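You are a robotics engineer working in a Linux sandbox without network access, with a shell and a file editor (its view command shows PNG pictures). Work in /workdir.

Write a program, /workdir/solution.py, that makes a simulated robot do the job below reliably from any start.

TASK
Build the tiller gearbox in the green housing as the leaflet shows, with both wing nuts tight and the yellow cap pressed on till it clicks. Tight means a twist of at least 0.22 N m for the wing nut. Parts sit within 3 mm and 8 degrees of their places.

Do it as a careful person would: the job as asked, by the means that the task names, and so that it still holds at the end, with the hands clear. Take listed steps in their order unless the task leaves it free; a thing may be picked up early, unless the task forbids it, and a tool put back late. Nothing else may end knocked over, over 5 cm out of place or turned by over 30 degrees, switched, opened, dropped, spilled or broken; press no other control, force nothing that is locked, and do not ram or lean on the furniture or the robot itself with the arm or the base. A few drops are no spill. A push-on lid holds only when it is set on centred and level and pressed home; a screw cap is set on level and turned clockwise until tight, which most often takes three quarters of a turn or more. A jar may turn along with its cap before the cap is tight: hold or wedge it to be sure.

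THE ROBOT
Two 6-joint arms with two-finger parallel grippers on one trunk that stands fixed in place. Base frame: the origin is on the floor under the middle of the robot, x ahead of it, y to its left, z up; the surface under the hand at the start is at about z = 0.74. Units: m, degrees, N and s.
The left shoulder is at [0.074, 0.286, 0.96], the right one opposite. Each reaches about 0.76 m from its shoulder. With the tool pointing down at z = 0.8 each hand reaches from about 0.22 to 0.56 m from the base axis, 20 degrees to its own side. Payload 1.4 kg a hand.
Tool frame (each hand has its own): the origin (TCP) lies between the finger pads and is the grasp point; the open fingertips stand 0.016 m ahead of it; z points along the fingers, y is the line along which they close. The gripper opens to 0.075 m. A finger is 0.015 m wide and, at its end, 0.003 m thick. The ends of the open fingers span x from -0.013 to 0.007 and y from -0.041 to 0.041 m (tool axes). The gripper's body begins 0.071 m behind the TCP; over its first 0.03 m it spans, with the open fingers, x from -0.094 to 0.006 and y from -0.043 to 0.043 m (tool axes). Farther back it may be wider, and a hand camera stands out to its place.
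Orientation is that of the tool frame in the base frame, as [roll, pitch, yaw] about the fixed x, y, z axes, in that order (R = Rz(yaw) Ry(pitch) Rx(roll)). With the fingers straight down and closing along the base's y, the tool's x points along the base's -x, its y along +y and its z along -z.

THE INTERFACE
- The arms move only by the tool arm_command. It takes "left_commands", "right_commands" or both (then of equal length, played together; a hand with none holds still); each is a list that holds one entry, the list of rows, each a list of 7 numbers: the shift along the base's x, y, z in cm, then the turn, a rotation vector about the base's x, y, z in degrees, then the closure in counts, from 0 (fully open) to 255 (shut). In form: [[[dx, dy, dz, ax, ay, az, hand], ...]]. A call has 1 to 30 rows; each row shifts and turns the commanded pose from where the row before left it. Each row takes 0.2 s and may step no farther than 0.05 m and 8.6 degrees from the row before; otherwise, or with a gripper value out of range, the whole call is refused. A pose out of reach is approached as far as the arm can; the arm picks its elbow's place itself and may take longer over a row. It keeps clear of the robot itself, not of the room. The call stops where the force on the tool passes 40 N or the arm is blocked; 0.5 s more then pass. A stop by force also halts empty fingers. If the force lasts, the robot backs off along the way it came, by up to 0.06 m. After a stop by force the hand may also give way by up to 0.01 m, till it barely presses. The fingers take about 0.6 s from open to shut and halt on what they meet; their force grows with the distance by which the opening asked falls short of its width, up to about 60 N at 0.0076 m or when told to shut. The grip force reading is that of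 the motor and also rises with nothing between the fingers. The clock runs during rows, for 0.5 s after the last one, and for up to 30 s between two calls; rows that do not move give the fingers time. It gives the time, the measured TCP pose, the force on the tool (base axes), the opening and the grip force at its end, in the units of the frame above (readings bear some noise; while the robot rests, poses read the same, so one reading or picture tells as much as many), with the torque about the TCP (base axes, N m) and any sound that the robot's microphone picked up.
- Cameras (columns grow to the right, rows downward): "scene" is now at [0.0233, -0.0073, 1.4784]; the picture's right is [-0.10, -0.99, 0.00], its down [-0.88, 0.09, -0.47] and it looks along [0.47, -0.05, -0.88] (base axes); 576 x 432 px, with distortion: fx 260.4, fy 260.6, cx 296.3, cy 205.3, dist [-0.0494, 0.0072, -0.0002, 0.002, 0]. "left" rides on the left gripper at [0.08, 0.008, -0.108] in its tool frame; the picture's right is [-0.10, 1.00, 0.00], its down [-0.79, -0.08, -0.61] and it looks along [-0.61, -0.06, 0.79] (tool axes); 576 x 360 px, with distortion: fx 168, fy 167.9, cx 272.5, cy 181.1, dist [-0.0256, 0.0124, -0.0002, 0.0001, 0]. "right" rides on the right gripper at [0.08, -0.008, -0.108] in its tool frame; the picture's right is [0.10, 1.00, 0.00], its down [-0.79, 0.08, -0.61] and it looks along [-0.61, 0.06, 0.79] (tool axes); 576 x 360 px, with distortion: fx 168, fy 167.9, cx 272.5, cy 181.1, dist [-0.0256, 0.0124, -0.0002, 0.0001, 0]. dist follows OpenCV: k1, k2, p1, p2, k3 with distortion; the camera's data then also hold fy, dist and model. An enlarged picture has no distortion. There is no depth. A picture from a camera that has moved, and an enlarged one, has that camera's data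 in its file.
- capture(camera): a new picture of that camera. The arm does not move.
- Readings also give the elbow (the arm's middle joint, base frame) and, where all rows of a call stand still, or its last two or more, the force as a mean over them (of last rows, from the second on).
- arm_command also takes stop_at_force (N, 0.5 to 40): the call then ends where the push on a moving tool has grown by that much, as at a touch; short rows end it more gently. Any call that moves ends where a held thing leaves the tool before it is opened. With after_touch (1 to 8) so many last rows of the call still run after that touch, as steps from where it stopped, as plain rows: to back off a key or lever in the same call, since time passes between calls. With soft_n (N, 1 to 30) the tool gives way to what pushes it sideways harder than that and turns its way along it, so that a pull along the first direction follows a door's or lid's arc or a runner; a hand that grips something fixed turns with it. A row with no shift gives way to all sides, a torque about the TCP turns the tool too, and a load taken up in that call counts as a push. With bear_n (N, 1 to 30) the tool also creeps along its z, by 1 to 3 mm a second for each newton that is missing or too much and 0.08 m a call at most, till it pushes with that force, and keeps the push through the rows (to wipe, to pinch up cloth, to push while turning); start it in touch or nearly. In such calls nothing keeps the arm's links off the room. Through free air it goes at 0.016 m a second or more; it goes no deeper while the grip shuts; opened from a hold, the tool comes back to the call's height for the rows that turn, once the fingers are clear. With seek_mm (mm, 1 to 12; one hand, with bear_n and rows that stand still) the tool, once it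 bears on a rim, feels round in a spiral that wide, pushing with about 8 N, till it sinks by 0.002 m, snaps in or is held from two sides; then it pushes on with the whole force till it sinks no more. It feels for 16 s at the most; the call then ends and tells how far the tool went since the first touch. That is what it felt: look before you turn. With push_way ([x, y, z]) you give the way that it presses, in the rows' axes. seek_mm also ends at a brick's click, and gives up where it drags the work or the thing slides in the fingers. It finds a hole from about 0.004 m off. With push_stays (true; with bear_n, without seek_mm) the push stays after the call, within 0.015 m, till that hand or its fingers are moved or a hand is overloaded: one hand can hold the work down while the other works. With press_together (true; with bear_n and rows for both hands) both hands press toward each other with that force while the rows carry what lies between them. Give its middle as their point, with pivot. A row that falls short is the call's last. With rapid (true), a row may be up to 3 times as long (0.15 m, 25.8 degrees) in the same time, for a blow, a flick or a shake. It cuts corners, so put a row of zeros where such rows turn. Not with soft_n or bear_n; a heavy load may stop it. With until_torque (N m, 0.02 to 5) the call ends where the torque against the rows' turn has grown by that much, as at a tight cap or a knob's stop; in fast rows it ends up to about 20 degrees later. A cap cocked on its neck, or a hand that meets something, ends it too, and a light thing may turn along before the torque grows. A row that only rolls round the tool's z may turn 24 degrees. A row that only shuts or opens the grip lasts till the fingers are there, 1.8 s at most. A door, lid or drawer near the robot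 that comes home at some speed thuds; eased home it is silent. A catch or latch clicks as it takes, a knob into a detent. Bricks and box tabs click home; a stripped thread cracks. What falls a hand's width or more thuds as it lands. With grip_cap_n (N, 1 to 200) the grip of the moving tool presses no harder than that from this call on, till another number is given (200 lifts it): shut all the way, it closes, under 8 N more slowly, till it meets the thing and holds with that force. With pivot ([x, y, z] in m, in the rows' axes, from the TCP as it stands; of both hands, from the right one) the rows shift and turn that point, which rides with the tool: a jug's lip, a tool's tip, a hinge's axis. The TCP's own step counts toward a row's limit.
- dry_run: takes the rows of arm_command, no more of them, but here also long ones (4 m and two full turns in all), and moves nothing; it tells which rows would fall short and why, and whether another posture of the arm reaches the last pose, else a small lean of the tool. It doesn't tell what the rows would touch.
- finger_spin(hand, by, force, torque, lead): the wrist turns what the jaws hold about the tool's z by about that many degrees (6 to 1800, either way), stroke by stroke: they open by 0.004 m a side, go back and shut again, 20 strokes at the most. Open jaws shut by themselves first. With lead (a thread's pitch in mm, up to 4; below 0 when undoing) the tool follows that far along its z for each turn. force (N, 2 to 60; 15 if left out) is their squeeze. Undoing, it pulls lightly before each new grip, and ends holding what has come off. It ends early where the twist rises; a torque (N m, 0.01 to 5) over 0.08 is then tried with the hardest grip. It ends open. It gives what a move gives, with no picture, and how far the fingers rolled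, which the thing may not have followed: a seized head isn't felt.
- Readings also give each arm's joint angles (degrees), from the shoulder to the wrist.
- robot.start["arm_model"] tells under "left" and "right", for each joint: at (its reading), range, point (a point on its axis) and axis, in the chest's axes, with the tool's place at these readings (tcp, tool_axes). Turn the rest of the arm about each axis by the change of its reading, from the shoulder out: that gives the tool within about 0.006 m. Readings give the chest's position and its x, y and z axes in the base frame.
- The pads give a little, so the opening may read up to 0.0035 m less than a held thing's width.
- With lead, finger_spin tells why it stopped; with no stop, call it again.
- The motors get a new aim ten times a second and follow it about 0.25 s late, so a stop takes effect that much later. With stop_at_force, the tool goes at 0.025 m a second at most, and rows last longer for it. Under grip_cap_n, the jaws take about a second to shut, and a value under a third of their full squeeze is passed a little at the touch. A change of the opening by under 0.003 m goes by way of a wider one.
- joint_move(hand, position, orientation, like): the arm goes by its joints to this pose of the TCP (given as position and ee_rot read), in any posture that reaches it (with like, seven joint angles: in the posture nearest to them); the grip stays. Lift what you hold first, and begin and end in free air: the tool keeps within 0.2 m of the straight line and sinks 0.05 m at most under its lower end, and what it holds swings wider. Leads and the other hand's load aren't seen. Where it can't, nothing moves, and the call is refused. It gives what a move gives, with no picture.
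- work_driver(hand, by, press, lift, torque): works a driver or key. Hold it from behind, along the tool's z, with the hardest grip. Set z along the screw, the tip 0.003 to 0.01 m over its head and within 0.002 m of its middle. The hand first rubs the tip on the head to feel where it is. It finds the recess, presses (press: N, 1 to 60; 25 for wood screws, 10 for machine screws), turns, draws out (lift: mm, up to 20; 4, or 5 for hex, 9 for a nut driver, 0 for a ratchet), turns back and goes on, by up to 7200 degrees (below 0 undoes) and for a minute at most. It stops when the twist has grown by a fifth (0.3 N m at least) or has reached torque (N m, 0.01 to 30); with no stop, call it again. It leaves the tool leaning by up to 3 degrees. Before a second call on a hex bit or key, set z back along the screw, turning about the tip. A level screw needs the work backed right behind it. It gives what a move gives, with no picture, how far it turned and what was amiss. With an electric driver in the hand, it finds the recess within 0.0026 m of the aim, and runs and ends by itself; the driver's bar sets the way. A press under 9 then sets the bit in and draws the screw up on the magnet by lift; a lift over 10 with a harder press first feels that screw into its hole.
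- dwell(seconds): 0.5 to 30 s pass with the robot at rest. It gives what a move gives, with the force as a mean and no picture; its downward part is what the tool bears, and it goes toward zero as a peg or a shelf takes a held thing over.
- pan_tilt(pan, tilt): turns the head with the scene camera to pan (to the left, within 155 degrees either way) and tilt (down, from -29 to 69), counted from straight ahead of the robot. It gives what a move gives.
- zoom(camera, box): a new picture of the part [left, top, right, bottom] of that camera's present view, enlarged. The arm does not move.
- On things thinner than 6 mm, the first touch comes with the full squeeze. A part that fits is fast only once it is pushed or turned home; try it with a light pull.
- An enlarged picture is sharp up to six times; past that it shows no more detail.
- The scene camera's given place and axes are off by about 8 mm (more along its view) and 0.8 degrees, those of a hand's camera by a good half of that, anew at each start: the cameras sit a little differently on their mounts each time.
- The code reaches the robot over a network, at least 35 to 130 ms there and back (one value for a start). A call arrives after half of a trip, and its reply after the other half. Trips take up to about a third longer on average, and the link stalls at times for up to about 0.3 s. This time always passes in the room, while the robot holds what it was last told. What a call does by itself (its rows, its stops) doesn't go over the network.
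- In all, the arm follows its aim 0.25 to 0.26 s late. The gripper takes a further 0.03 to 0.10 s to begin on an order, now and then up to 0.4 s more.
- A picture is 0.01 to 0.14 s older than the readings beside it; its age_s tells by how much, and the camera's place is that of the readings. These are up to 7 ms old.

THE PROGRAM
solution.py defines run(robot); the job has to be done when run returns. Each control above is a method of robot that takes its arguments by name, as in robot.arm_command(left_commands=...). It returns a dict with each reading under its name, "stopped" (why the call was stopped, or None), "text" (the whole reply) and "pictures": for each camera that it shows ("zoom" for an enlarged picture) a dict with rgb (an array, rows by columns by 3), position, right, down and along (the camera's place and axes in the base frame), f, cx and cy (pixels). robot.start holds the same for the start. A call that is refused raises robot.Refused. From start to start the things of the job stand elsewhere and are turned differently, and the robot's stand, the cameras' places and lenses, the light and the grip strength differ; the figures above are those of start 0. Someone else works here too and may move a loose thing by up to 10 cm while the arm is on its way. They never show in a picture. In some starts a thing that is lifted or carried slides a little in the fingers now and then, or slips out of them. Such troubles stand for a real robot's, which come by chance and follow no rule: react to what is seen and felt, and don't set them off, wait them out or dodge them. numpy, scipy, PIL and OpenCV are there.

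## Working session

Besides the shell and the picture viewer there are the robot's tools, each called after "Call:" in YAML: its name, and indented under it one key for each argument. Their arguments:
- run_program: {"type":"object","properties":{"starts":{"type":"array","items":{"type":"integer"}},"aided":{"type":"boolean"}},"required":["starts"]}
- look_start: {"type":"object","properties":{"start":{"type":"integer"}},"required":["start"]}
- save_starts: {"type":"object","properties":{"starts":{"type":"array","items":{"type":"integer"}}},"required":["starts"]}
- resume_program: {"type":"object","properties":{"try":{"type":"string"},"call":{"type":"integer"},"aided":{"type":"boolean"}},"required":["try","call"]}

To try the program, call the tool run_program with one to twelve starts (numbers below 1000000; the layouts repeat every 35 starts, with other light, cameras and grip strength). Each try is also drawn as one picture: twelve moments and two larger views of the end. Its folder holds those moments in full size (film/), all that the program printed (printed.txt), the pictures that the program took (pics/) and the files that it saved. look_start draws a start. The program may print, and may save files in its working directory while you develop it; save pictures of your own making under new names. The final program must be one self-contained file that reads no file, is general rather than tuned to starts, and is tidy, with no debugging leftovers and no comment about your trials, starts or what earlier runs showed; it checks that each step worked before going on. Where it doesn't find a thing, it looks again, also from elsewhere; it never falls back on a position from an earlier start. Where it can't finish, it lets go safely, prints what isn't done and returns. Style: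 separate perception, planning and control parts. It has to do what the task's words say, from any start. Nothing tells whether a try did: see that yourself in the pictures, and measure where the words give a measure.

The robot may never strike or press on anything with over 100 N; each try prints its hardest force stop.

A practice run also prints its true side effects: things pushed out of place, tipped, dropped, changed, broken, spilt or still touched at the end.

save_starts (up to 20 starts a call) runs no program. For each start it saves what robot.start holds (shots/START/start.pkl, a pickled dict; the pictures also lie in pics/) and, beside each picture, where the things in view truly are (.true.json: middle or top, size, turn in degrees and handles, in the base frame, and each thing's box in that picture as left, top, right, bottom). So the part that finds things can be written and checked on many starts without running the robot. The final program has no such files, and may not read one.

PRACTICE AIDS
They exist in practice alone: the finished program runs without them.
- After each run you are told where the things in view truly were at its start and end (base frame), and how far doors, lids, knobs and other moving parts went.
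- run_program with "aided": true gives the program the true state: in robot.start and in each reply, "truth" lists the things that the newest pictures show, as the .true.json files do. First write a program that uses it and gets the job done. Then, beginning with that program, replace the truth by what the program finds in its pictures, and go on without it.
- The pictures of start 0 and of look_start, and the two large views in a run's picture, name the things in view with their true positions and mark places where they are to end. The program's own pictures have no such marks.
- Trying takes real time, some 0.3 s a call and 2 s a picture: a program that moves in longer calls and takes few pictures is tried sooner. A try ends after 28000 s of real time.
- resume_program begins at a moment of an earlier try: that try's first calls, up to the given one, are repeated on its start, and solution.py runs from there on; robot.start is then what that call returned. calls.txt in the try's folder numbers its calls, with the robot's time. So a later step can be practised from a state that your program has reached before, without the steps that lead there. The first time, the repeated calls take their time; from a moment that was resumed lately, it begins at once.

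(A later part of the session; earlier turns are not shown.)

```bash
cd /workdir && cat src/a_geometry* src/b_solids* src/c_parts*
```

```text
"""Assemble the tiller gearbox with a two-armed robot.

The program has five parts: geometry, the shapes of the things, perception, planning and control.
Lengths are in metres and poses are 4 x 4 matrices, unless a name says otherwise.
"""
import functools
import itertools

import cv2
import numpy as np
from scipy import ndimage
from scipy.optimize import least_squares
from scipy.spatial import ConvexHull
from scipy.spatial.transform import Rotation

# ======================================================================================
# Geometry
# ======================================================================================

MM = 0.001
TABLE_Z = 0.74
UP = np.array([0.0, 0.0, 1.0])


def unit(v):
    return np.asarray(v, float) / max(np.linalg.norm(v), 1e-12)


def pose(position=(0, 0, 0), rotation=None):
    T = np.eye(4)
    T[:3, 3] = position
    if rotation is not None:
        T[:3, :3] = rotation
    return T


def rot(vector):
    """Rotation matrix of a rotation vector in radians."""
    return cv2.Rodrigues(np.asarray(vector, float))[0]


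def turn(axis, degrees):
    return rot(unit(axis) * np.radians(degrees))


def rotvec(R):
    return Rotation.from_matrix(R).as_rotvec()


def inv(T):
    return pose(-T[:3, :3].T @ T[:3, 3], T[:3, :3].T)


def apply(T, points):
    return np.asarray(points, float) @ T[:3, :3].T + T[:3, 3]


def shifted(T, shift):
    return pose(T[:3, 3] + shift, T[:3, :3])


def turned_about(T, point, R):
    """The pose T after the rotation R about a point."""
    return pose(point + R @ (T[:3, 3] - point), R @ T[:3, :3])


def swing(a, b):
    """The smallest rotation that takes direction a to direction b."""
    a, b = unit(a), unit(b)
    axis = np.cross(a, b)
    if np.linalg.norm(axis) < 1e-9:
        axis = np.cross(a, [1.0, 0, 0] if abs(a[0]) < 0.9 else [0, 1.0, 0])
    return rot(unit(axis) * np.arccos(np.clip(a @ b, -1, 1)))


def angle_between(a, b):
    return np.degrees(np.arccos(np.clip(unit(a) @ unit(b), -1, 1)))


def heading(v):
    return np.degrees(np.arctan2(v[1], v[0]))


def wrap(degrees, period=360.0):
    return (degrees + period / 2) % period - period / 2


def difference(A, B):
    """The shift and the rotation vector that take pose B to pose A."""
    return np.r_[A[:3, 3] - B[:3, 3], rotvec(A[:3, :3] @ B[:3, :3].T)]


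def stepped(T, step):
    return pose(T[:3, 3] + step[:3], rot(step[3:]) @ T[:3, :3])


def gap(A, B):
    """Distance and angle (degrees) between two poses."""
    step = difference(A, B)
    return np.linalg.norm(step[:3]), np.degrees(np.linalg.norm(step[3:]))


def blend(A, B, share):
    return stepped(A, share * difference(B, A))


def spun(degrees):
    return pose(rotation=turn(UP, degrees))


def spin_between(T, reference):
    """The turn about its own z that brings a pose nearest to another."""
    R = T[:3, :3].T @ reference[:3, :3]
    return np.degrees(np.arctan2(R[1, 0] - R[0, 1], R[0, 0] + R[1, 1]))


def backed(tools, distance):
    """Tool poses drawn back along the fingers."""
    return tools @ pose((0, 0, -distance))


def raised(poses, height):
    return pose(UP * height) @ poses


def spread(poses, points):
    """The same points at each of several poses."""
    return points @ np.swapaxes(poses[..., :3, :3], -1, -2) + poses[..., None, :3, 3]


def tool_rotation(yaw, pitch=0.0, side=0.0):
    """Fingers down with the camera behind the heading yaw; pitch swings the fingertips away from the camera."""
    return turn(UP, yaw) @ turn([0, 1, 0], -pitch) @ turn([1, 0, 0], side) @ np.diag([-1.0, 1.0, -1.0])


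# ======================================================================================
# Shapes of the things
# ======================================================================================

class Solid:
    """An upright prism: all points from `bore` to `r` away from a centred rectangle. Given in mm.

    `edges` names the edges that show in pictures: t and b the outer rims at top and bottom, i and j the
    inner ones, s the outline of the side; T and B are rims that show only as part of the outline.
    """

    def __init__(self, r, z0, z1, at=(0, 0), half=(0, 0), bore=0.0, edges="tbis"):
        self.r, self.z0, self.z1, self.bore = r * MM, z0 * MM, z1 * MM, bore * MM
        self.at, self.half = np.array(at) * MM, np.array(half) * MM
        self.edges = edges if bore else edges.replace("i", "")

    def radial(self, xy):
        d = np.maximum(np.abs(xy - self.at) - self.half, 0)
        return np.hypot(d[..., 0], d[..., 1])

    def distance(self, points):
        """Distance of points from the solid; not above zero inside."""
        radial = self.radial(points[..., :2])
        across = np.maximum(radial - self.r, self.bore - radial) if self.bore else radial - self.r
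        along = np.maximum(points[..., 2] - self.z1, self.z0 - points[..., 2])
        return np.where((across > 0) & (along > 0), np.hypot(across, along), np.maximum(across, along))

    def hides(self, points, eye, skin=0.15 * MM):
        """Whether the solid lies between the eye and each point."""
        ray = eye - points
        rise = np.where(np.abs(ray[:, 2]) < 1e-9, 1e-9, ray[:, 2])
        a, b = (self.z0 + skin - points[:, 2]) / rise, (self.z1 - skin - points[:, 2]) / rise
        first, last = np.maximum(np.minimum(a, b), 0), np.minimum(np.maximum(a, b), 1)
        flat = ray[:, :2]
        nearest = ((self.at - points[:, :2]) * flat).sum(1) / np.maximum((flat * flat).sum(1), 1e-12)
        steps = np.linspace(0, 1, 8 if self.half.any() else 2)
        t = np.c_[first[:, None] + (last - first)[:, None] * steps, np.clip(nearest, first, last)]
        radial = self.radial(points[:, None, :2] + t[..., None] * flat[:, None])
        through = radial.min(1) < self.r - skin
        if self.bore:
            through &= radial.max(1) > self.bore + skin
        return (first < last) & through

    def rim(self, radius, z, step):
        """Points and tangents all round at one radius and height."""
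        hx, hy = self.half
        n_arc = 0 if radius < 0.6 * MM else max(3, int(radius * np.pi / 2 / step))
        n_x, n_y = int(2 * hx / step), int(2 * hy / step)
        points, tangents = [], []
        for k, (sx, sy) in enumerate(((1, 1), (-1, 1), (-1, -1), (1, -1))):
            a = (k + (np.arange(n_arc) + 0.5) / max(n_arc, 1)) * np.pi / 2
            points.append(np.c_[sx * hx + radius * np.cos(a), sy * hy + radius * np.sin(a)])
            tangents.append(np.c_[-np.sin(a), np.cos(a)])
            n = n_x if k % 2 == 0 else n_y
            s = (np.arange(n) + 0.5) / max(n, 1) * 2 - 1
            if k % 2 == 0:
                points.append(np.c_[s * hx, np.full(n, sy * (hy + radius))])
            else:
                points.append(np.c_[np.full(n, sx * (hx + radius)), s * hy])
            tangents.append(np.tile([-sy, 0] if k % 2 == 0 else [0, sx], (n, 1)))
        points, tangents = np.vstack(points) + self.at, np.vstack(tangents)
        return np.c_[points, np.full(len(points), z)], np.c_[tangents, np.zeros(len(points))]

    def outline(self, eye, step):
        """Points on the two lines where the side of a round solid turns away from the eye."""
        to_eye = eye[:2] - self.at
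        distance = np.linalg.norm(to_eye)
        if distance < 1.2 * self.r or self.half.any():
            return np.zeros((0, 3))
        a = np.arctan2(to_eye[1], to_eye[0]) + np.array([1, -1]) * np.arccos(self.r / distance)
        n = max(1, int((self.z1 - self.z0) / step))
        z = self.z0 + (np.arange(n) + 0.5) / n * (self.z1 - self.z0)
        xy = self.at + self.r * np.c_[np.cos(a), np.sin(a)]
        return np.c_[np.repeat(xy, n, 0), np.tile(z, 2)]


def plate_edges(outline, frame, thickness, across=()):
    """Edges of a flat plate in mm, each as start, end and the normals of the two faces that meet there.

    The outline runs anticlockwise in the frame's xy plane; `across` lists corners whose cross edge shows.
    """
    corners = np.c_[outline, np.zeros(len(outline))]
    sides = np.diff(corners, axis=0)
    normals = np.cross(sides, UP) / np.linalg.norm(sides, axis=1, keepdims=True)
    edges = []
    for a, b, normal in zip(corners, corners[1:], normals):
        edges += [(a, b, normal, -UP), (a + UP * thickness, b + UP * thickness, normal, UP)]
    edges += [(corners[k], corners[k] + UP * thickness, normals[k - 1], normals[k]) for k in across]
    return [(apply(frame, a), apply(frame, b), frame[:3, :3] @ m, frame[:3, :3] @ n) for a, b, m, n in edges]


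class Shape:
    """A rigid thing made of solids, with the edges that a camera sees of it."""

    def __init__(self, solids, step=1.5, lines=()):
        self.solids, self.step = solids, step * MM
        rows = [np.zeros((0, 13))]
        for s in solids:
            for key in s.edges.replace("s", ""):
                at_top = key in "tTi"
                p, t = s.rim(s.bore if key in "ij" else s.r, s.z1 if at_top else s.z0, self.step)
                face = np.tile(UP if at_top else -UP, (len(p), 1))
                free = np.ones(len(p), bool)
                for other in solids:
                    if other is not s:
                        free &= other.distance(p - face * 0.3 * MM) > -0.1 * MM
                side = np.cross(t, UP) * (-1 if key in "ij" else 1)
                rows.append(np.c_[p, t, side, face, np.full(len(p), key.isupper())][free])
        for a, b, first, second in lines:
            n = max(1, int(np.linalg.norm(b - a) / step))
            p = (a + (np.arange(n)[:, None] + 0.5) / n * (b - a)) * MM
            rows.append(np.c_[p, np.tile(np.r_[unit(b - a), first, second, 0], (n, 1))])
        rows = np.vstack(rows)
        self.points, self.tangents, self.faces = rows[:, :3], rows[:, 3:6], rows[:, 6:12].reshape(-1, 2, 3)
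        self.outline_only = rows[:, 12] > 0
        self.bottom, self.top = min(s.z0 for s in solids), max(s.z1 for s in solids)
        self.middle = np.array([0, 0, (self.bottom + self.top) / 2])
        self.extent = np.max([np.abs(s.at) + s.half + s.r for s in solids], axis=0)
        self.radius = max(np.linalg.norm(np.abs(s.at) + s.half) + s.r for s in solids)
        self.reach = np.hypot(self.radius, (self.top - self.bottom) / 2)
        self.balls = np.array([(*s.at, (s.z0 + s.z1) / 2, np.hypot(np.linalg.norm(s.half) + s.r, (s.z1 - s.z0) / 2))
                               for s in solids])

    def distance(self, points):
        return np.min([s.distance(points) for s in self.solids], axis=0)

    def hides(self, points, eye, skin=0.15 * MM):
        hidden = np.zeros(len(points), bool)
        if len(points):
            middle = points.mean(0)
            spread, sight = np.linalg.norm(points - middle, axis=1).max(), eye - middle
            offsets = self.balls[:, :3] - middle
            aside = np.linalg.norm(offsets - np.clip(offsets @ sight / (sight @ sight), 0, 1)[:, None] * sight, axis=1)
            for k in np.flatnonzero(aside < spread + self.balls[:, 3]):
                hidden[~hidden] = self.solids[k].hides(points[~hidden], eye, skin)
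        return hidden

    def edges(self, eye):
        """Points and tangents of the edges seen from an eye, all in the shape's own frame."""
        facing = (np.einsum("nij,nj->ni", self.faces, eye - self.points) > 0).sum(1)
        shown = (facing == 1) | ((facing == 2) & ~self.outline_only)
        sides = np.vstack([np.zeros((0, 3))] + [s.outline(eye, self.step) for s in self.solids if "s" in s.edges])
        points = np.vstack([self.points[shown], sides])
        tangents = np.vstack([self.tangents[shown], np.tile(UP, (len(sides), 1))])
        seen = ~self.hides(points, eye)
        return points[seen], tangents[seen]

    def skin(self, step=4 * MM):
        """Points spread over the outer surface."""
        return np.vstack([s.rim(s.r, z, step)[0] for s in self.solids
                          for z in np.linspace(s.z0, s.z1, 2 + int((s.z1 - s.z0) / step))])


class Group:
    """Posed shapes that stay together. Only those in `drawn` give edges; all of them hide what is behind them."""

    def __init__(self, drawn, others=()):
        self.drawn, self.members = drawn, [*drawn, *others]
        self.middle, self.reach = drawn[0][0].middle, drawn[0][0].reach

    def edges(self, eye):
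        found = []
        for shape, T in self.drawn:
            points, tangents = shape.edges(apply(inv(T), eye))
            points, tangents = apply(T, points), tangents @ T[:3, :3].T
            for other, place in self.members:
                if place is not T:
                    seen = ~other.hides(apply(inv(place), points), apply(inv(place), eye))
                    points, tangents = points[seen], tangents[seen]
            found.append((points, tangents))
        return tuple(map(np.vstack, zip(*found)))


# The housing's frame lies on the table under its middle, with x from the input shaft to the output shaft.
PLATE_Z, BOSS_Z, RIM_Z, STUD_Z = 7.9, 27.9, 44.2, 77.9
SHAFT_X = (-50.05, -8.05, 37.95)
STUD_X, DOWEL_Y = 96.0, 55.0
RIM_HALF, RIM_R, RIM_BORE = (47.8, 9.8), 39.1, 30.2
GASKET_THICKNESS = 1.5
BOARD_Z = 9.0


def lugs(z0, z1, stud_bore, dowel_bore, edges):
    solids = []
    for s in (1, -1):
        solids += [Solid(9.8, z0, z1, (s * STUD_X, 0), bore=stud_bore, edges=edges),
                   Solid(9.8, z0, z1, (0, s * DOWEL_Y), bore=dowel_bore, edges=edges),
                   Solid(0.2, z0, z1, (s * 88, 0), (3, 9.6), edges=""),
                   Solid(0.2, z0, z1, (0, s * 47.5), (9.6, 1.8), edges="")]
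    return solids


def housing_shape():
    solids = [Solid(RIM_R, 34.4, RIM_Z, half=RIM_HALF, bore=RIM_BORE, edges="tbij"),
              Solid(RIM_R - 3, PLATE_Z, 34.4, half=RIM_HALF, bore=RIM_BORE, edges=""),
              Solid(0.5, 0, PLATE_Z, half=(121.2, 69.0), edges="t")]
    solids += [Solid(13.45, 13, BOSS_Z, (x, 0), bore=9.45, edges="ti") for x in SHAFT_X]
    for s in (1, -1):
        solids += [Solid(3.95, RIM_Z, STUD_Z - 1.5, (s * STUD_X, 0), edges="s"),
                   Solid(2.9, RIM_Z, STUD_Z, (s * STUD_X, 0), edges="t"),
                   Solid(8.9, PLATE_Z, 34.4, (s * STUD_X, 0), edges=""),
                   Solid(8.9, PLATE_Z, 34.4, (0, s * DOWEL_Y), edges="")]
        solids += [Solid(5.4, PLATE_Z, 12, (s * 111, y), edges="t") for y in (59, -59)]
    return Shape(solids + lugs(34.4, RIM_Z, 0, 5.25, "tbi"), 2.5)


def gasket_shape():
    band = Solid(RIM_R, 0, GASKET_THICKNESS, half=RIM_HALF, bore=RIM_BORE, edges="ti")
    return Shape([band] + lugs(0, GASKET_THICKNESS, 4.5, 5.4, "ti"), 2.0)


def cover_shape():
    solids = [Solid(RIM_R, 0, 5.4, half=RIM_HALF, edges="tb"),
              Solid(34.4, 5.4, 23.1, half=(47.4, 9.35), edges="t"),
              Solid(13.8, 23.1, 43, (SHAFT_X[1], 0), bore=6.55)]
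    solids += [Solid(11.4, 23.1, 28.2, (x, 0), bore=6.45, edges="tbi") for x in SHAFT_X[::2]]
    for s in (1, -1):
        solids += [Solid(9.35, 0, 23.2, (s * STUD_X, 0), bore=4.5),
                   Solid(9.8, 0, 5.4, (0, s * DOWEL_Y), bore=5.4, edges="tbi")]
    return Shape(solids, 2.0)


def teeth(count, z0, z1):
    """The edges of a gear's teeth; the first tooth points along x."""
    root, tip = count - 2.8, count + 1.6
    outline = [(turn(UP, 360 * k / count) @ [x, y, 0])[:2] for k in range(count)
               for x, y in ((root, -1.8), (tip, -0.45), (tip, 0.45), (root, 1.8))]
    return plate_edges(outline + outline[:1], pose((0, 0, z0)), z1 - z0, range(1, 4 * count, 4))


def gear_shape(height, wheels, hub=(), toothed=0):
    """A shaft with wheels given as teeth, bottom and top. The teeth of one wheel are drawn, or all wheels plain."""
    solids = [Solid(5.95, 3.5, height - 3.5, edges="sT"), Solid(3.9, 0, height, edges="tb"),
              Solid(5.95, wheels[-1][2], wheels[-1][2] + 1, edges="b")]
    solids += [Solid(count + 0.6, z0, z1, edges="tbs" if toothed is None else "") for count, z0, z1 in wheels]
    return Shape(solids + list(hub), 1.5, () if toothed is None else teeth(*wheels[toothed]))


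def nut_shape():
    wing = [(8, 3.2), (12.1, 4.3), (18.6, 12.7), (17.5, 19), (12, 19), (6.8, 10.9)]
    lines = []
    for angle in (0, 180):
        lines += plate_edges(wing, pose(rotation=turn(UP, angle)) @ pose((0, 1.75, 0), turn([1, 0, 0], 90)), 3.5, (3, 4))
    wings = [Solid(0.1, z0, z1, (s * x, 0), (half, 1.6), edges="") for s in (1, -1)
             for x, half, z0, z1 in ((10, 2.5, 5, 13), (14.8, 2.6, 11.5, 18.9))]
    return Shape([Solid(8, 0, 10.9, bore=4.3)] + wings, 0.8, lines)


def screwed_plate(x, y):
    screws = [Solid(3.7, BOARD_Z, BOARD_Z + 1, (a * (x - 7), b * (y - 7)), edges="t") for a in (1, -1) for b in (1, -1)]
    return [Solid(0.5, 0, BOARD_Z, half=(x - 0.5, y - 0.5), edges="t")] + screws


def board_shape():
    sleeves = [Solid(13, BOARD_Z, 29, (x, 90.5), bore=6.7) for x in (-95, -15, 85)]
    sleeves += [Solid(12, BOARD_Z, 17, (x, -4.8), bore=5.7) for x in (10, 70)]
    return Shape(screwed_plate(124.7, 134.8) + sleeves, 2.5)


def rack_shape():
    rails = [Solid(0.2, BOARD_Z, 17, (x, 0), (4.3, 59.5), edges="t") for x in (-45, 45)]
    return Shape(screwed_plate(80, 64.8) + rails, 2.5)


HOUSING, BOARD, RACK = housing_shape(), board_shape(), rack_shape()
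LEAFLET = Shape([Solid(0.5, -4, 0, half=(209.5, 148), edges="t")], 5)
ROBOT = Shape([Solid(1, 105, 130, half=(155, 445))] + [Solid(60, 130, 270, (60, y)) for y in (300, -300)], 50)


class Kind:
    """A kind of part. Its frame has z along its axis and its origin at the end that is down in the gearbox.

    period: the turn about the axis after which it looks the same, 0 if it is round. tilts: how its axis
    can lean when it rests other than upright. plain: a shape without teeth, to search coarse pictures with.
    """

    def __init__(self, name, count, shape, colour, period=0, tilts=(), plain=None, sure=0.6):
        self.name, self.count, self.shape, self.colour = name, count, shape, colour
        self.period, self.tilts, self.plain, self.sure = period, tilts, plain or shape, sure
        self.skin = shape.skin(3 * MM)


def gear_kind(name, tilts, *measures):
    return Kind(name, 1, gear_shape(*measures), "steel", 360 / measures[1][0][0], tilts, gear_shape(*measures, toothed=None))


DOUBLE_WHEELS = [(30, 20, 30), (14, 30, 44)]
BUSH = Kind("bush", 3, Shape([Solid(12.48, 21, 21.5, bore=7.5, edges="ti"), Solid(12.9, 20.3, 21, bore=7, edges="t"),
                              Solid(12.88, 13.9, 20.3, bore=6.32, edges="bis"), Solid(8.9, 1.2, 13.9, bore=6.32, edges="bs"),
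                              Solid(8.0, 0.1, 1.2, bore=6.4, edges="j")], 1.0), "brass", tilts=(180, 76, 25))
PINION = gear_kind("input pinion", (66, 99, 80), 81, [(12, 20, 30.2)])
DOUBLE = gear_kind("double gear", (53, 36, 127, 20, 70), 65, DOUBLE_WHEELS)
OUTPUT = gear_kind("output gear", (60, 45, 122, 25, 75), 89, [(32, 34, 44)], [Solid(10, 20, 34, edges="bs")])
DOUBLE_TOP = gear_shape(65, DOUBLE_WHEELS, toothed=1)
DOWEL = Kind("dowel", 2, Shape([Solid(4.97, 2, 22, edges="sTB"), Solid(3.58, 0.1, 23.9, edges="tb")], 0.7), "steel", tilts=(90, 60))
GASKET = Kind("gasket", 1, gasket_shape(), "red", 180)
COVER = Kind("cover", 1, cover_shape(), "green", 360)
NUT = Kind("wing nut", 2, nut_shape(), "steel", 180, tilts=(180, 110, 30))
CAP = Kind("cap", 1, Shape([Solid(16.9, 0.3, 10.5, edges="tbs"), Solid(16.2, 10.5, 11.2, edges="t")], 1.0), "yellow", tilts=(22,))
SMALL_KINDS = (CAP, BUSH, OUTPUT, DOUBLE, PINION, NUT, DOWEL)
```

```bash
cd /workdir && cat src/c_robot.py src/c_seats.py src/d_vision.py src/e_scene.py
```

```text
# The gripper in the tool's frame, in mm. Sections are given as z, the least x, and the finger's thickness.
TIP_Z, FRONT_X, FULL_OPENING = 16.0, 6.5, 75.2
FINGER = np.array([(TIP_Z, -5.0, 3.0), (-9, -28.5, 7.3), (-38, -58, 20.0), (-50, -94, 24.0), (-62, -94, 24.0)])
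FINGER_OUTLINE = np.array([[(6.3, 3.62, 11.5), (6.3, 6.98, -8)], [(6.3, 8.24, -13), (6.3, 13.17, -25)],
                           [(3, 0.1, 16), (-4, 0.1, 16)], [(-8, 0.1, 12.58), (-18, 0.1, 1.58)],
                           [(6.45, 0.6, 15.5), (6.72, 2.6, 15.5)]])
HAND_BOXES = (((-94, -43, -95), (6.5, 43, -62)), ((-75, -31, -200), (-13, 31, -95)),
              ((68, -24, -137), (106, 24, -99)), ((-13, -14, -128), (68, 14, -116)))


class Gripper:
    """The fingers at one opening, with the hand behind them."""

    middle, reach = np.zeros(3), 0.13

    def __init__(self, opening):
        self.inner = opening / MM / 2
        self.corners = [np.vstack([self.section(z, side) for z in ends]) * MM
                        for side in (1, -1) for ends in zip(FINGER[:, 0], FINGER[1:, 0])]
        self.corners.append(np.array(list(itertools.product(*zip(*HAND_BOXES[0])))) * MM)
        self.pieces = [ConvexHull(corners).equations for corners in self.corners]

    def section(self, z, side):
        """The four corners of a finger at one depth: front inner, front outer, back outer, back inner."""
        back, thickness = (np.interp(-z, -FINGER[:, 0], FINGER[:, k]) for k in (1, 2))
        inner, outer = side * self.inner, side * (self.inner + thickness)
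        return np.array([(FRONT_X, inner, z), (FRONT_X, outer, z), (back, outer, z), (back, inner, z)])

    def hides(self, points, eye, skin=-0.5 * MM):
        hidden = np.zeros(len(points), bool)
        for planes in self.pieces:
            start, slope = points @ planes[:, :3].T + planes[:, 3] + skin, (eye - points) @ planes[:, :3].T
            t = -start / np.where(np.abs(slope) < 1e-12, 1e-12, slope)
            hidden |= np.where(slope < 0, t, 0).max(1).clip(0) < np.where(slope >= 0, t, 1).min(1)
        return hidden

    def edges(self, eye):
        """The outline of the open fingers' ends as the hand camera sees it."""
        lines = [(line + [0, self.inner, 0]) * [1, side, 1] for side in (1, -1) for line in FINGER_OUTLINE]
        points = [np.linspace(a, b, 2 + int(np.linalg.norm(b - a) / 0.5)) for a, b in lines]
        return np.vstack(points) * MM, np.vstack([np.tile(unit(p[-1] - p[0]), (len(p), 1)) for p in points])

    def probes(self):
        """Points all over the surface, and the room that each one needs for the gaps between them."""
        rings = []
        for side in (1, -1):
            for z in (TIP_Z, 13, 10, 6, 2, -3, -8, -14, -21, -29, -38, -50, -62):
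                rings.append(ring(self.section(z, side), 3.5 + (TIP_Z - z) * 0.12))
        for low, high in HAND_BOXES:
            for z in np.linspace(low[2], high[2], 2 + (high[2] - low[2]) // 30):
                rings.append(ring([(low[0], low[1], z), (high[0], low[1], z), (high[0], high[1], z), (low[0], high[1], z)], 16))
        points = np.vstack(rings)
        return points * MM, np.clip((TIP_Z - points[:, 2]) * 0.07, 0, 7) * MM


def ring(corners, step):
    corners = np.asarray(corners, float)
    return np.vstack([np.linspace(a, b, 1 + int(np.linalg.norm(b - a) / step), endpoint=False)
                      for a, b in zip(corners, np.roll(corners, -1, 0))])


class Hold:
    """A place where the fingers can take a part, in mm. They close square to the part's axis.

    at: the point between the pads. depth and across: how far behind the fingertips, and how far toward the
    camera, that point lies. spins: the headings that the hand may have in the part's frame; any, if None.
    """

    def __init__(self, at, width, depth, across=-0.5, spins=None, cost=0.0):
        self.at, self.width, self.spins, self.cost = np.array(at) * MM, width * MM, spins, cost
        self.pad = np.array([across, 0, TIP_Z - depth]) * MM

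    def grip(self, spin, pitch):
        """The tool's pose in the part's frame."""
        R = tool_rotation(spin, pitch)
        return pose(self.at - R @ self.pad, R)


def tip_holds(z, width, spins=None, cost=0.0):
    """Holds at the very ends of the fingers: in the middle, and at either corner for a pitched hand."""
    return [Hold((0, 0, z), width, depth, across, spins, cost + extra)
            for depth, across, extra in ((3.5, 0, 0), (3, 3.5, 0.4), (2.5, -3.5, 0.4))]


HOLDS = {
    BUSH: tip_holds(18, 25.6) + tip_holds(6, 17.7, cost=1.0),
    PINION: [Hold((0, 0, 66), 11.9, 10, -3)],
    DOUBLE: [Hold((0, 0, 55), 11.9, 7, -2)] + tip_holds(55, 11.9, cost=0.6)[1:],
    OUTPUT: [Hold((0, 0, 73), 11.9, 10, -3)],
    DOWEL: tip_holds(18, 10),
    GASKET: [Hold((x, y, 0.7), 8.9, 3.5, spins=(0, 180)) for x in (-33, 33) for y in (44.45, -44.45)],
    COVER: [Hold((SHAFT_X[1], 0, 35), 27.6, 7, -2)],
    NUT: tip_holds(6, 16, (0, 180)),
    CAP: tip_holds(6.5, 34),
}


class Seat:
    """Where a part belongs, in the housing's frame in mm.

    entry: the height of the part's origin at which it first meets the gearbox. drop: how far above its seat it
    may be let go. spins: the turns about its axis that it may have there; any, if None.
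    """

    def __init__(self, name, kind, at, entry, drop, spins=None):
        self.name, self.kind, self.spins = name, kind, spins
        self.T, self.travel, self.drop = pose(np.array(at) * MM), (entry - at[2]) * MM, drop * MM


COVER_Z = RIM_Z + GASKET_THICKNESS
SEATS = [Seat(name + " bush", BUSH, (x, 0, 15.3), 28.5, 4) for name, x in zip(("input", "middle", "output"), SHAFT_X)]
SEATS += [Seat(kind.name, kind, (x, 0, 17.3), 37, 2.5) for kind, x in zip((PINION, DOUBLE, OUTPUT), SHAFT_X)]
SEATS += [Seat(name + " dowel", DOWEL, (0, y, 34.5), RIM_Z, 3.5) for name, y in (("far", DOWEL_Y), ("near", -DOWEL_Y))]
SEATS += [Seat("gasket", GASKET, (0, 0, RIM_Z), STUD_Z, 6, (0, 180)), Seat("cover", COVER, (0, 0, COVER_Z), 88, 2.5, (0,))]
SEATS += [Seat(name + " wing nut", NUT, (x, 0, COVER_Z + 23.2), STUD_Z, 0) for name, x in (("left", -STUD_X), ("right", STUD_X))]
SEATS += [Seat("cap", CAP, (SHAFT_X[1], 0, COVER_Z + 35), COVER_Z + 43, 0)]


# ======================================================================================
# Perception: fitting shapes to pictures
# ======================================================================================

class View:
    """An undistorted picture, the pose of its camera and its edges."""

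    BINS = 8

    def __init__(self, picture, camera_pose=None):
        self.rgb = np.ascontiguousarray(picture["rgb"], np.uint8)
        self.f, self.centre = picture["f"], np.array([picture["cx"], picture["cy"]])
        self.size = np.array(self.rgb.shape[1::-1])
        self.pose = stated_pose(picture) if camera_pose is None else camera_pose
        self.smooth = cv2.GaussianBlur(self.rgb.astype(np.float32), (0, 0), 0.9)
        tone = np.sqrt(self.smooth * (110 / max(np.median(self.smooth), 50)) + 12) * 22
        self.gx = cv2.Sobel(tone, cv2.CV_32F, 1, 0, scale=1 / 8)
        self.gy = cv2.Sobel(tone, cv2.CV_32F, 0, 1, scale=1 / 8)
        self.blockers = []
        self._maps = {}

    def reduced(self, factor):
        """The same view with fewer pixels."""
        if factor < 1.3:
            return self
        if ("reduced", factor) not in self._maps:
            rgb = cv2.resize(self.rgb, None, fx=1 / factor, fy=1 / factor, interpolation=cv2.INTER_AREA)
            cx, cy = (self.centre + 0.5) / factor - 0.5
            self._maps["reduced", factor] = View(dict(rgb=rgb, f=self.f / factor, cx=cx, cy=cy), self.pose)
        small = self._maps["reduced", factor]
        small.pose, small.blockers = self.pose, self.blockers
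        return small

    @property
    def eye(self):
        return self.pose[:3, 3]

    def project(self, points):
        p = apply(inv(self.pose), points)
        return p[..., :2] / np.maximum(p[..., 2:], 1e-3) * self.f + self.centre

    def rays(self, pixels):
        d = (np.asarray(pixels, float) - self.centre) / self.f
        return np.concatenate([d, np.ones(d.shape[:-1] + (1,))], -1) @ self.pose[:3, :3].T

    def on_level(self, pixels, z):
        rays = self.rays(pixels)
        return self.eye + rays * ((z - self.eye[2]) / rays[..., 2:])

    def inside(self, pixels, margin=3):
        return np.all((pixels > margin) & (pixels < self.size - 1 - margin), axis=-1)

    def scale_at(self, point):
        """Pixels per metre."""
        return self.f / max(apply(inv(self.pose), point)[2], 0.02)

    def sees(self, points, but=None):
        """Which points lie in the picture and behind none of the known things."""
        seen = self.inside(self.project(points)) & (apply(inv(self.pose), points)[:, 2] > 0.02)
        if not seen.any():
            return seen
        middle = points.mean(0)
        spread, sight = np.linalg.norm(points - middle, axis=1).max(), self.eye - middle
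        for shape, T in self.blockers:
            offset = apply(T, shape.middle) - middle
            aside = np.linalg.norm(offset - sight * np.clip(offset @ sight / (sight @ sight), 0, 1))
            if T is not but and aside < spread + shape.reach and seen.any():
                back = inv(T)
                seen[seen] = ~shape.hides(apply(back, points[seen]), apply(back, self.eye))
        return seen

    def edges_of(self, shape, T, but=None, hidden=True):
        """Edge points of a posed shape, their pixels and normals; with hidden, less those behind other things."""
        points, tangents = shape.edges(apply(inv(T), self.eye))
        points, tangents = apply(T, points), tangents @ T[:3, :3].T
        seen = self.sees(points, but) if hidden else np.ones(len(points), bool)
        points, tangents = points[seen], tangents[seen]
        pixels = self.project(points)
        along = self.project(points + tangents * 0.1 * MM) - pixels
        along /= np.maximum(np.linalg.norm(along, axis=1, keepdims=True), 1e-9)
        return points, pixels, np.c_[-along[:, 1], along[:, 0]]

    def colours(self, pixels):
        p = np.asarray(pixels, np.float32).reshape(-1, 1, 2)
        return cv2.remap(self.smooth, p, None, cv2.INTER_LINEAR, borderMode=cv2.BORDER_REPLICATE)[:, 0]

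    def edge_candidates(self, pixels, normals, span, keep=4):
        """Offsets along each normal at which an edge runs the right way, and how clear each one is."""
        offsets = np.arange(-span - 1, span + 2)
        tangents = np.c_[normals[:, 1], -normals[:, 0]]
        line = pixels[:, None] + offsets[None, :, None] * normals[:, None]
        gx = gy = 0
        for side in (-1.5, 0, 1.5):
            where = (line + side * tangents[:, None]).astype(np.float32)
            gx = gx + cv2.remap(self.gx, where, None, cv2.INTER_LINEAR) / 3
            gy = gy + cv2.remap(self.gy, where, None, cv2.INTER_LINEAR) / 3
        nx, ny = normals[:, 0, None, None], normals[:, 1, None, None]
        across = np.linalg.norm(gx * nx + gy * ny, axis=2)
        along = np.linalg.norm(gx * ny - gy * nx, axis=2)
        before, here, after = across[:, :-2], across[:, 1:-1], across[:, 2:]
        peak = (here >= before) & (here > after)
        strength = np.where(peak, np.maximum(here - 1.5 * along[:, 1:-1], 0), 0)
        place = offsets[1:-1] + np.clip(0.5 * (after - before) / np.maximum(2 * here - before - after, 1e-6), -1, 1)
        best = np.argsort(-strength, axis=1)[:, :keep]
        return np.take_along_axis(place, best, 1), clearness(np.take_along_axis(strength, best, 1))

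    def edge_map(self):
        """How clear an edge is at each pixel, and the direction across it."""
        if "edges" not in self._maps:
            xx, xy, yy = (self.gx ** 2).sum(2), (self.gx * self.gy).sum(2), (self.gy ** 2).sum(2)
            strength = np.sqrt(np.hypot(xx - yy, 2 * xy))
            ridge = np.maximum(strength - 0.75 * cv2.GaussianBlur(strength, (0, 0), 2.5), 0)
            self._maps["edges"] = clearness(2.5 * ridge), 0.5 * np.arctan2(2 * xy, xx - yy)
        return self._maps["edges"]

    def direction_maps(self, shrink):
        """For each edge direction, how clearly such an edge passes near each pixel of the shrunk picture."""
        if shrink not in self._maps:
            clear, direction = self.edge_map()
            maps = []
            for k in range(self.BINS):
                agree = np.clip(2 * np.cos(2 * (direction - k * np.pi / self.BINS)) - 0.85, 0, 1)
                spread = cv2.dilate((clear * agree).astype(np.float32), np.ones((2 * (shrink // 2) + 1,) * 2))
                maps.append(cv2.GaussianBlur(spread, (0, 0), 0.55 * shrink)[::shrink, ::shrink])
            maps = np.array(maps)
            self._maps[shrink] = maps - np.array([cv2.blur(m, (11, 11)) for m in maps]) * 0.7
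        return self._maps[shrink]

    def shift_scores(self, pixels, normals, span, shrink):
        """How well edge points match at each shift of up to span pixels, in steps of shrink."""
        maps, n = self.direction_maps(shrink), int(np.ceil(span / shrink))
        bins = np.round(np.arctan2(normals[:, 1], normals[:, 0]) / np.pi * self.BINS).astype(int) % self.BINS
        height, width = maps.shape[1:]
        scores = np.zeros((2 * n + 1, 2 * n + 1), np.float32)
        for (u, v), k in zip(np.round(pixels / shrink).astype(int).tolist(), bins.tolist()):
            u0, u1, v0, v1 = max(u - n, 0), min(u + n + 1, width), max(v - n, 0), min(v + n + 1, height)
            if u0 < u1 and v0 < v1:
                scores[v0 - v + n:v1 - v + n, u0 - u + n:u1 - u + n] += maps[k, v0:v1, u0:u1]
        return scores / max(len(pixels), 12)


def stated_pose(picture):
    u, _, vt = np.linalg.svd(np.c_[picture["right"], picture["down"], picture["along"]])
    return pose(picture["position"], u @ vt)


def clearness(strength):
    """Edge strength squashed to 0..1, with grain and wood pattern near 0."""
    excess = np.maximum(strength - 1.2, 0)
    return excess / (excess + 2.5)


class Fit:
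    """A pose found in pictures, the share of the expected edges that were there, and its uncertainty."""

    def __init__(self, T, score=0.0, count=0, spread=np.full(6, np.inf)):
        self.T, self.score, self.count, self.spread = T, score, count, spread


def freedom(shift_mm, turn_degrees):
    """Expected error of a guessed pose: three shifts and three turns about the frame's axes."""
    return np.r_[np.broadcast_to(shift_mm, 3) * MM, np.radians(np.broadcast_to(turn_degrees, 3))]


def refine(views, shape, T, sigma, spans=(6, 3, 2), guess=None, but=None):
    """Move a posed shape until its edges lie on edges of the pictures; sigma ties it to the guess."""
    guess = T if guess is None else guess
    tie = np.diag(1 / sigma ** 2)
    score, count, information = 0.0, 0, tie
    for span in spans:
        middle = apply(T, shape.middle)
        rows, places, clears = [], [], []
        for view in views:
            points, pixels, normals = view.edges_of(shape, T, but)
            if len(points):
                place, clear = view.edge_candidates(pixels, normals, span)
                p = apply(inv(view.pose), points)
                slope = np.c_[normals, -(normals * p[:, :2]).sum(1) / p[:, 2]] * view.f / p[:, 2:]
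                slope = slope @ view.pose[:3, :3].T
                rows.append(np.c_[slope, np.cross(points - middle, slope)])
                places.append(place)
                clears.append(clear)
        if sum(map(len, rows)) < 10:
            return Fit(T)
        J, place, clear = np.vstack(rows), np.vstack(places), np.vstack(clears)
        off = np.r_[middle - apply(guess, shape.middle), rotvec(T[:3, :3] @ guess[:3, :3].T)]
        step, index = np.zeros(6), np.arange(len(J))
        for width in np.geomspace(span * 0.7, max(span * 0.3, 0.8), 6):
            miss = place - (J @ step)[:, None]
            weights = clear / (1 + (miss / width) ** 2) ** 2
            best = weights.argmax(1)
            weight = weights[index, best] * 0.5 / width ** 2
            information = J.T @ (J * weight[:, None]) + tie
            step = np.linalg.solve(information, J.T @ (weight * place[index, best]) - tie @ off)
        miss = place - (J @ step)[:, None]
        score, count = float(np.mean(np.max(clear * np.exp(-(miss / 1.3) ** 2), axis=1))), len(J)
        T = shifted(turned_about(T, middle, rot(step[3:])), step[:3])
    return Fit(T, score, count, np.sqrt(np.diag(np.linalg.inv(information))))


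def shift_guesses(view, shape, T, within, keep=3, normal=None, most=250):
    """The best placements of a shape shifted by up to `within` in a plane, square to the view if none is given."""
    points, pixels, normals = view.edges_of(shape, T, hidden=False)
    if len(points) < 10:
        return []
    middle = points.mean(0)
    scale = view.scale_at(middle)
    shrink = int(np.clip(round(scale * 0.7 * MM), 1, 4))
    thin = max(1, len(points) // most)
    scores = view.shift_scores(pixels[::thin], normals[::thin], within * scale, shrink)
    peaks = np.argwhere(scores == ndimage.maximum_filter(scores, 5))
    peaks = peaks[np.argsort(-scores[tuple(peaks.T)])[:keep]]
    normal = unit(middle - view.eye) if normal is None else normal
    guesses = []
    for v, u in peaks:
        ray = view.rays(view.project(middle) + (np.array([u, v]) - len(scores) // 2) * shrink)
        target = view.eye + ray * ((middle - view.eye) @ normal) / (ray @ normal)
        guesses.append((float(scores[v, u]), shifted(T, target - middle)))
    return guesses


def locate(view, shape, guesses, within, sigma, keep=3, normal=None, but=None):
    """Search a picture for a shape round some guessed poses and return the best fit."""
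    found = [g for T in guesses for g in shift_guesses(view, shape, T, within, keep, normal)]
    fits = [refine([view], shape, T, sigma, but=but) for _, T in sorted(found, key=lambda g: -g[0])[:keep]]
    return max(fits, key=lambda fit: fit.score * min(fit.count, 40), default=Fit(guesses[0]))


# ======================================================================================
# Perception: what lies where
# ======================================================================================

class Thing:
    """Something on the bench. Parts have a kind; `seat` is set once a part is built in."""

    def __init__(self, shape, T, kind=None, score=1.0):
        self.shape, self.T, self.kind, self.score = shape, T, kind, score
        self.seat = None

    @property
    def middle(self):
        return apply(self.T, self.shape.middle)

    @property
    def tilt(self):
        return angle_between(self.T[:3, 2], UP)

    def box(self, margin=0.0):
        """The lowest and the highest corner of an upright box round the thing."""
        half = np.abs(self.T[:3, :3]) @ np.r_[self.shape.extent, (self.shape.top - self.shape.bottom) / 2] + margin
        return self.middle - half, self.middle + half


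def clearance(points, things, room=0.0, enough=0.012):
    """How far each set of points stays from the table and from things, less the room each point needs."""
    flat, room = points.reshape(-1, 3), np.broadcast_to(room, points.shape[:-1]).ravel()
    least = np.minimum(flat[:, 2] - TABLE_Z - room, enough)
    x, y, z = np.ascontiguousarray(flat.T)
    for thing in things:
        low, high = thing.box(enough + room.max(initial=0))
        near = np.flatnonzero((z < high[2]) & (x > low[0]) & (x < high[0]) & (y > low[1]) & (y < high[1]))
        if len(near):
            least[near] = np.minimum(least[near], thing.shape.distance(apply(inv(thing.T), flat[near])) - room[near])
    return least.reshape(points.shape[:-1]).min(-1)


def colour_shares(view, outline):
    """The share of each of the parts' colours among the pixels inside an outline."""
    mask = np.zeros(view.rgb.shape[:2], np.uint8)
    cv2.fillConvexPoly(mask, cv2.convexHull(np.round(outline).astype(np.int32)), 1)
    r, g, b = np.log(np.vstack([view.smooth[mask > 0], [1, 1, 1]]) + 2).T
    warm, deep = r - g, g - b
    yellow, green = deep > 0.55 + 3 * np.maximum(warm, 0.05), warm < -0.15
    brass, red = (deep > 0.56) & ~yellow & ~green, (warm > 0.5) & (deep < 0.4)
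    return dict(yellow=yellow.mean(), green=green.mean(), brass=brass.mean(), red=red.mean(),
                steel=1 - (yellow | brass | red).mean())


def seeds(view, things):
    """Pixels at which something shows that is none of the known things, each with its strength."""
    scale = view.scale_at(view.on_level(view.size / 2, TABLE_Z)) * MM
    small = view.reduced(round(scale / 1.6, 1))
    scale *= small.f / view.f
    free = np.ones(small.rgb.shape[:2], np.uint8)
    for thing in things:
        for u, v in small.edges_of(thing.shape, thing.T, thing.T)[1]:
            cv2.circle(free, (round(u), round(v)), round(2.5 * scale), 0, -1)
        for s in thing.shape.solids:
            if not s.half.any() or thing.shape in (COVER.shape, LEAFLET):
                rims = np.vstack([s.rim(s.r + 2 * MM, z, 5 * MM)[0] for z in (s.z0, s.z1)])
                cv2.fillConvexPoly(free, cv2.convexHull(small.project(apply(thing.T, rims)).astype(np.int32)), 0)
    for shape, T in view.blockers:
        if isinstance(shape, Gripper):
            for points in shape.corners:
                cv2.fillConvexPoly(free, cv2.convexHull(small.project(apply(T, points)).astype(np.int32)), 0)
    free = cv2.erode(free, np.ones((3, 3)))
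    xx, xy, yy = (cv2.GaussianBlur((a * b).sum(2) * free, (0, 0), 4 * scale)
                  for a, b in ((small.gx, small.gx), (small.gx, small.gy), (small.gy, small.gy)))
    corner = np.sqrt(np.maximum(xx + yy - np.hypot(xx - yy, 2 * xy), 0) / 2)
    peaks = np.argwhere((corner == ndimage.maximum_filter(corner, round(22 * scale))) & (corner > 3.3))
    return [(corner[v, u], (np.array([u, v]) + 0.5) * view.f / small.f - 0.5) for v, u in peaks]


def attitudes(kind, tilt):
    """The orientations to try for a part whose axis leans by tilt."""
    level = tilt in (0, 180)
    step = np.degrees((4.5 if kind.plain is kind.shape else 8) * MM / kind.shape.reach)
    headings = [0] if level else np.arange(0, 180 if kind is DOWEL and tilt == 90 else 360, step)
    spins = [0] if kind.period < 90 else np.arange(0, kind.period, step) if level else (0, 90)
    return [turn(UP, a) @ turn([0, 1, 0], tilt) @ turn(UP, spin) for a in headings for spin in spins]


def fit_part(views, kind, T, sigma, but=None, spans=(4, 3, 2)):
    """Refine a part's pose; a gear is tried at several turns of its teeth."""
    spins = np.arange(3) * kind.period / 3 if kind.plain is not kind.shape else [0]
    return max((refine(views, kind.shape, T @ pose(rotation=turn(UP, spin)), sigma, spans, but=but) for spin in spins),
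               key=lambda fit: fit.score)


def find_part(view, kind, guesses, within, sigma, but=None, keep=3):
    """Search a picture for a part round guessed poses: first in a coarse copy, then in full detail."""
    scale = view.scale_at(guesses[0][:3, 3]) * MM
    small = view.reduced(round(scale / (1.9 if kind.plain is kind.shape else 0.75), 1))
    fit = locate(small, kind.plain, guesses, within, sigma, keep, UP, but)
    if small is view or fit.score < 0.25:
        return fit
    return fit_part([view], kind, fit.T, sigma, but, (int(np.clip(1.5 * view.f / small.f, 4, 8)), 3, 2))


def follow_part(view, kind, T, within, sigma):
    """Find a part that is at or near a known pose, and try it nearer and farther along the line of sight."""
    fit = fit_part([view], kind, T, sigma, spans=(8, 5, 3, 2))
    if fit.score < 0.58:
        fit = max(fit, find_part(view, kind, [T], within, sigma), key=lambda f: f.score)
    sight = unit(apply(fit.T, kind.shape.middle) - view.eye)
    others = [refine([view], kind.shape, shifted(fit.T, sight * d * MM), sigma, (2, 2), fit.T) for d in (-2.5, 2.5)]
    return max([fit] + others, key=lambda f: f.score)


class Bench:
    """All that is known to be on the bench."""

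    FLAT = freedom((10, 10, 0.2), (0.1, 0.1, 3))

    def __init__(self, housing):
        self.housing = Thing(HOUSING, housing)
        self.fixed, self.parts = [self.housing], []

    @property
    def things(self):
        return self.fixed + self.parts

    @property
    def loose(self):
        return [part for part in self.parts if not part.seat]

    def assembly(self):
        """The housing with all that is built into it, in the housing's frame."""
        built = [(part.kind, inv(self.housing.T) @ part.T) for part in self.parts if part.seat]
        return Group([(HOUSING, np.eye(4))] + [(kind.shape, T) for kind, T in built if kind in (GASKET, COVER)],
                     [(kind.shape, T) for kind, T in built if kind not in (GASKET, COVER)])

    def missing(self, kind):
        return kind.count - sum(part.kind is kind for part in self.parts)

    def furnish(self, view, but=()):
        """Tell a view what may hide things in it."""
        view.blockers = [b for b in view.blockers if isinstance(b[0], Gripper)]
        view.blockers += [(thing.shape, thing.T) for thing in self.things if thing not in but]
        return view

    def on_bench(self, point):
        x, y = apply(inv(self.housing.T), point)[:2]
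        return -0.56 < x < 0.62 and -0.3 < y < 0.28 and point[0] > 0.13

    def rested(self, kind, T, eye):
        """The pose slid along the line of sight until the part rests on something; None if it cannot be there."""
        points = apply(T, kind.skin)
        sight = eye - points.mean(0)
        for height in np.arange(0, 20, 1.5) * MM:
            shift = sight / sight[2] * (TABLE_Z + height - points[:, 2].min())
            if clearance(points + shift, self.things) > -1.2 * MM:
                return shifted(T, shift)
        return None

    def try_seed(self, view, kind, pixel, tilt):
        """The part of one kind that best explains a spot in a picture, or None."""
        ring_of_pixels = pixel + np.array([(1, 0), (0, 1), (-1, 0), (0, -1)]) * 0.014 * view.scale_at(view.on_level(pixel, TABLE_Z))
        if colour_shares(view, ring_of_pixels)[kind.colour] < 0.06:
            return None
        guesses = []
        for R in attitudes(kind, tilt):
            height = -((kind.skin - kind.shape.middle) @ R[2]).min()
            guesses.append(pose(view.on_level(pixel, TABLE_Z + 4 * MM + height) - R @ kind.shape.middle, R))
        lean = 1.5 if tilt in (0, 180) else 10
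        fit = find_part(view, kind, guesses, kind.shape.reach + 3 * MM, freedom((8, 8, 3), (lean, lean, 10)))
        if fit.score < 0.3:
            return None
        T = self.rested(kind, fit.T, view.eye)
        pixels = view.edges_of(kind.shape, fit.T)[1]
        if T is None or len(pixels) < 10 or colour_shares(view, pixels)[kind.colour] < (0.7 if kind.colour == "steel" else 0.3):
            return None
        shown = len(pixels) / len(kind.shape.edges(apply(inv(fit.T), view.eye))[0])
        return Thing(kind.shape, T, kind, fit.score * min(1.0, 0.45 + 0.8 * shown))

    def open_seeds(self, views):
        """The unexplained spots on the bench, strongest first, each in the picture that shows it best."""
        found = []
        for view in views:
            for strength, pixel in seeds(self.furnish(view), self.things):
                point = view.on_level(pixel, TABLE_Z + 0.02)
                offsets = [np.abs(v.project(point) / v.size - 0.5).max() for v in views]
                if self.on_bench(point) and np.abs(pixel / view.size - 0.5).max() < max(min(offsets) + 0.01, 0.3):
                    found.append((strength, view, pixel))
        return sorted(found, key=lambda seed: -seed[0])

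    def detect(self, views):
        """Add the small parts that the pictures show and that are not known yet."""
        spots = self.open_seeds(views)
        for kind in SMALL_KINDS + (BUSH, CAP):
            doubtful = []
            for tilt in (0, *kind.tilts):
                for _, view, pixel in spots:
                    if self.missing(kind) > 0 and self.furnish(view).sees(view.on_level(pixel, TABLE_Z + 0.03)[None])[0]:
                        doubtful += filter(None, [self.try_seed(view, kind, pixel, tilt)])
                        if doubtful and doubtful[-1].score > kind.sure:
                            self.parts.append(doubtful.pop())
            for part in sorted(doubtful, key=lambda part: -part.score):
                apart = clearance(apply(part.T, kind.skin), self.parts) > -1.5 * MM
                if self.missing(kind) > 0 and part.score > 0.75 * kind.sure and apart:
                    self.parts.append(part)
            if doubtful or not self.missing(kind):
                spots = self.open_seeds(views)
```

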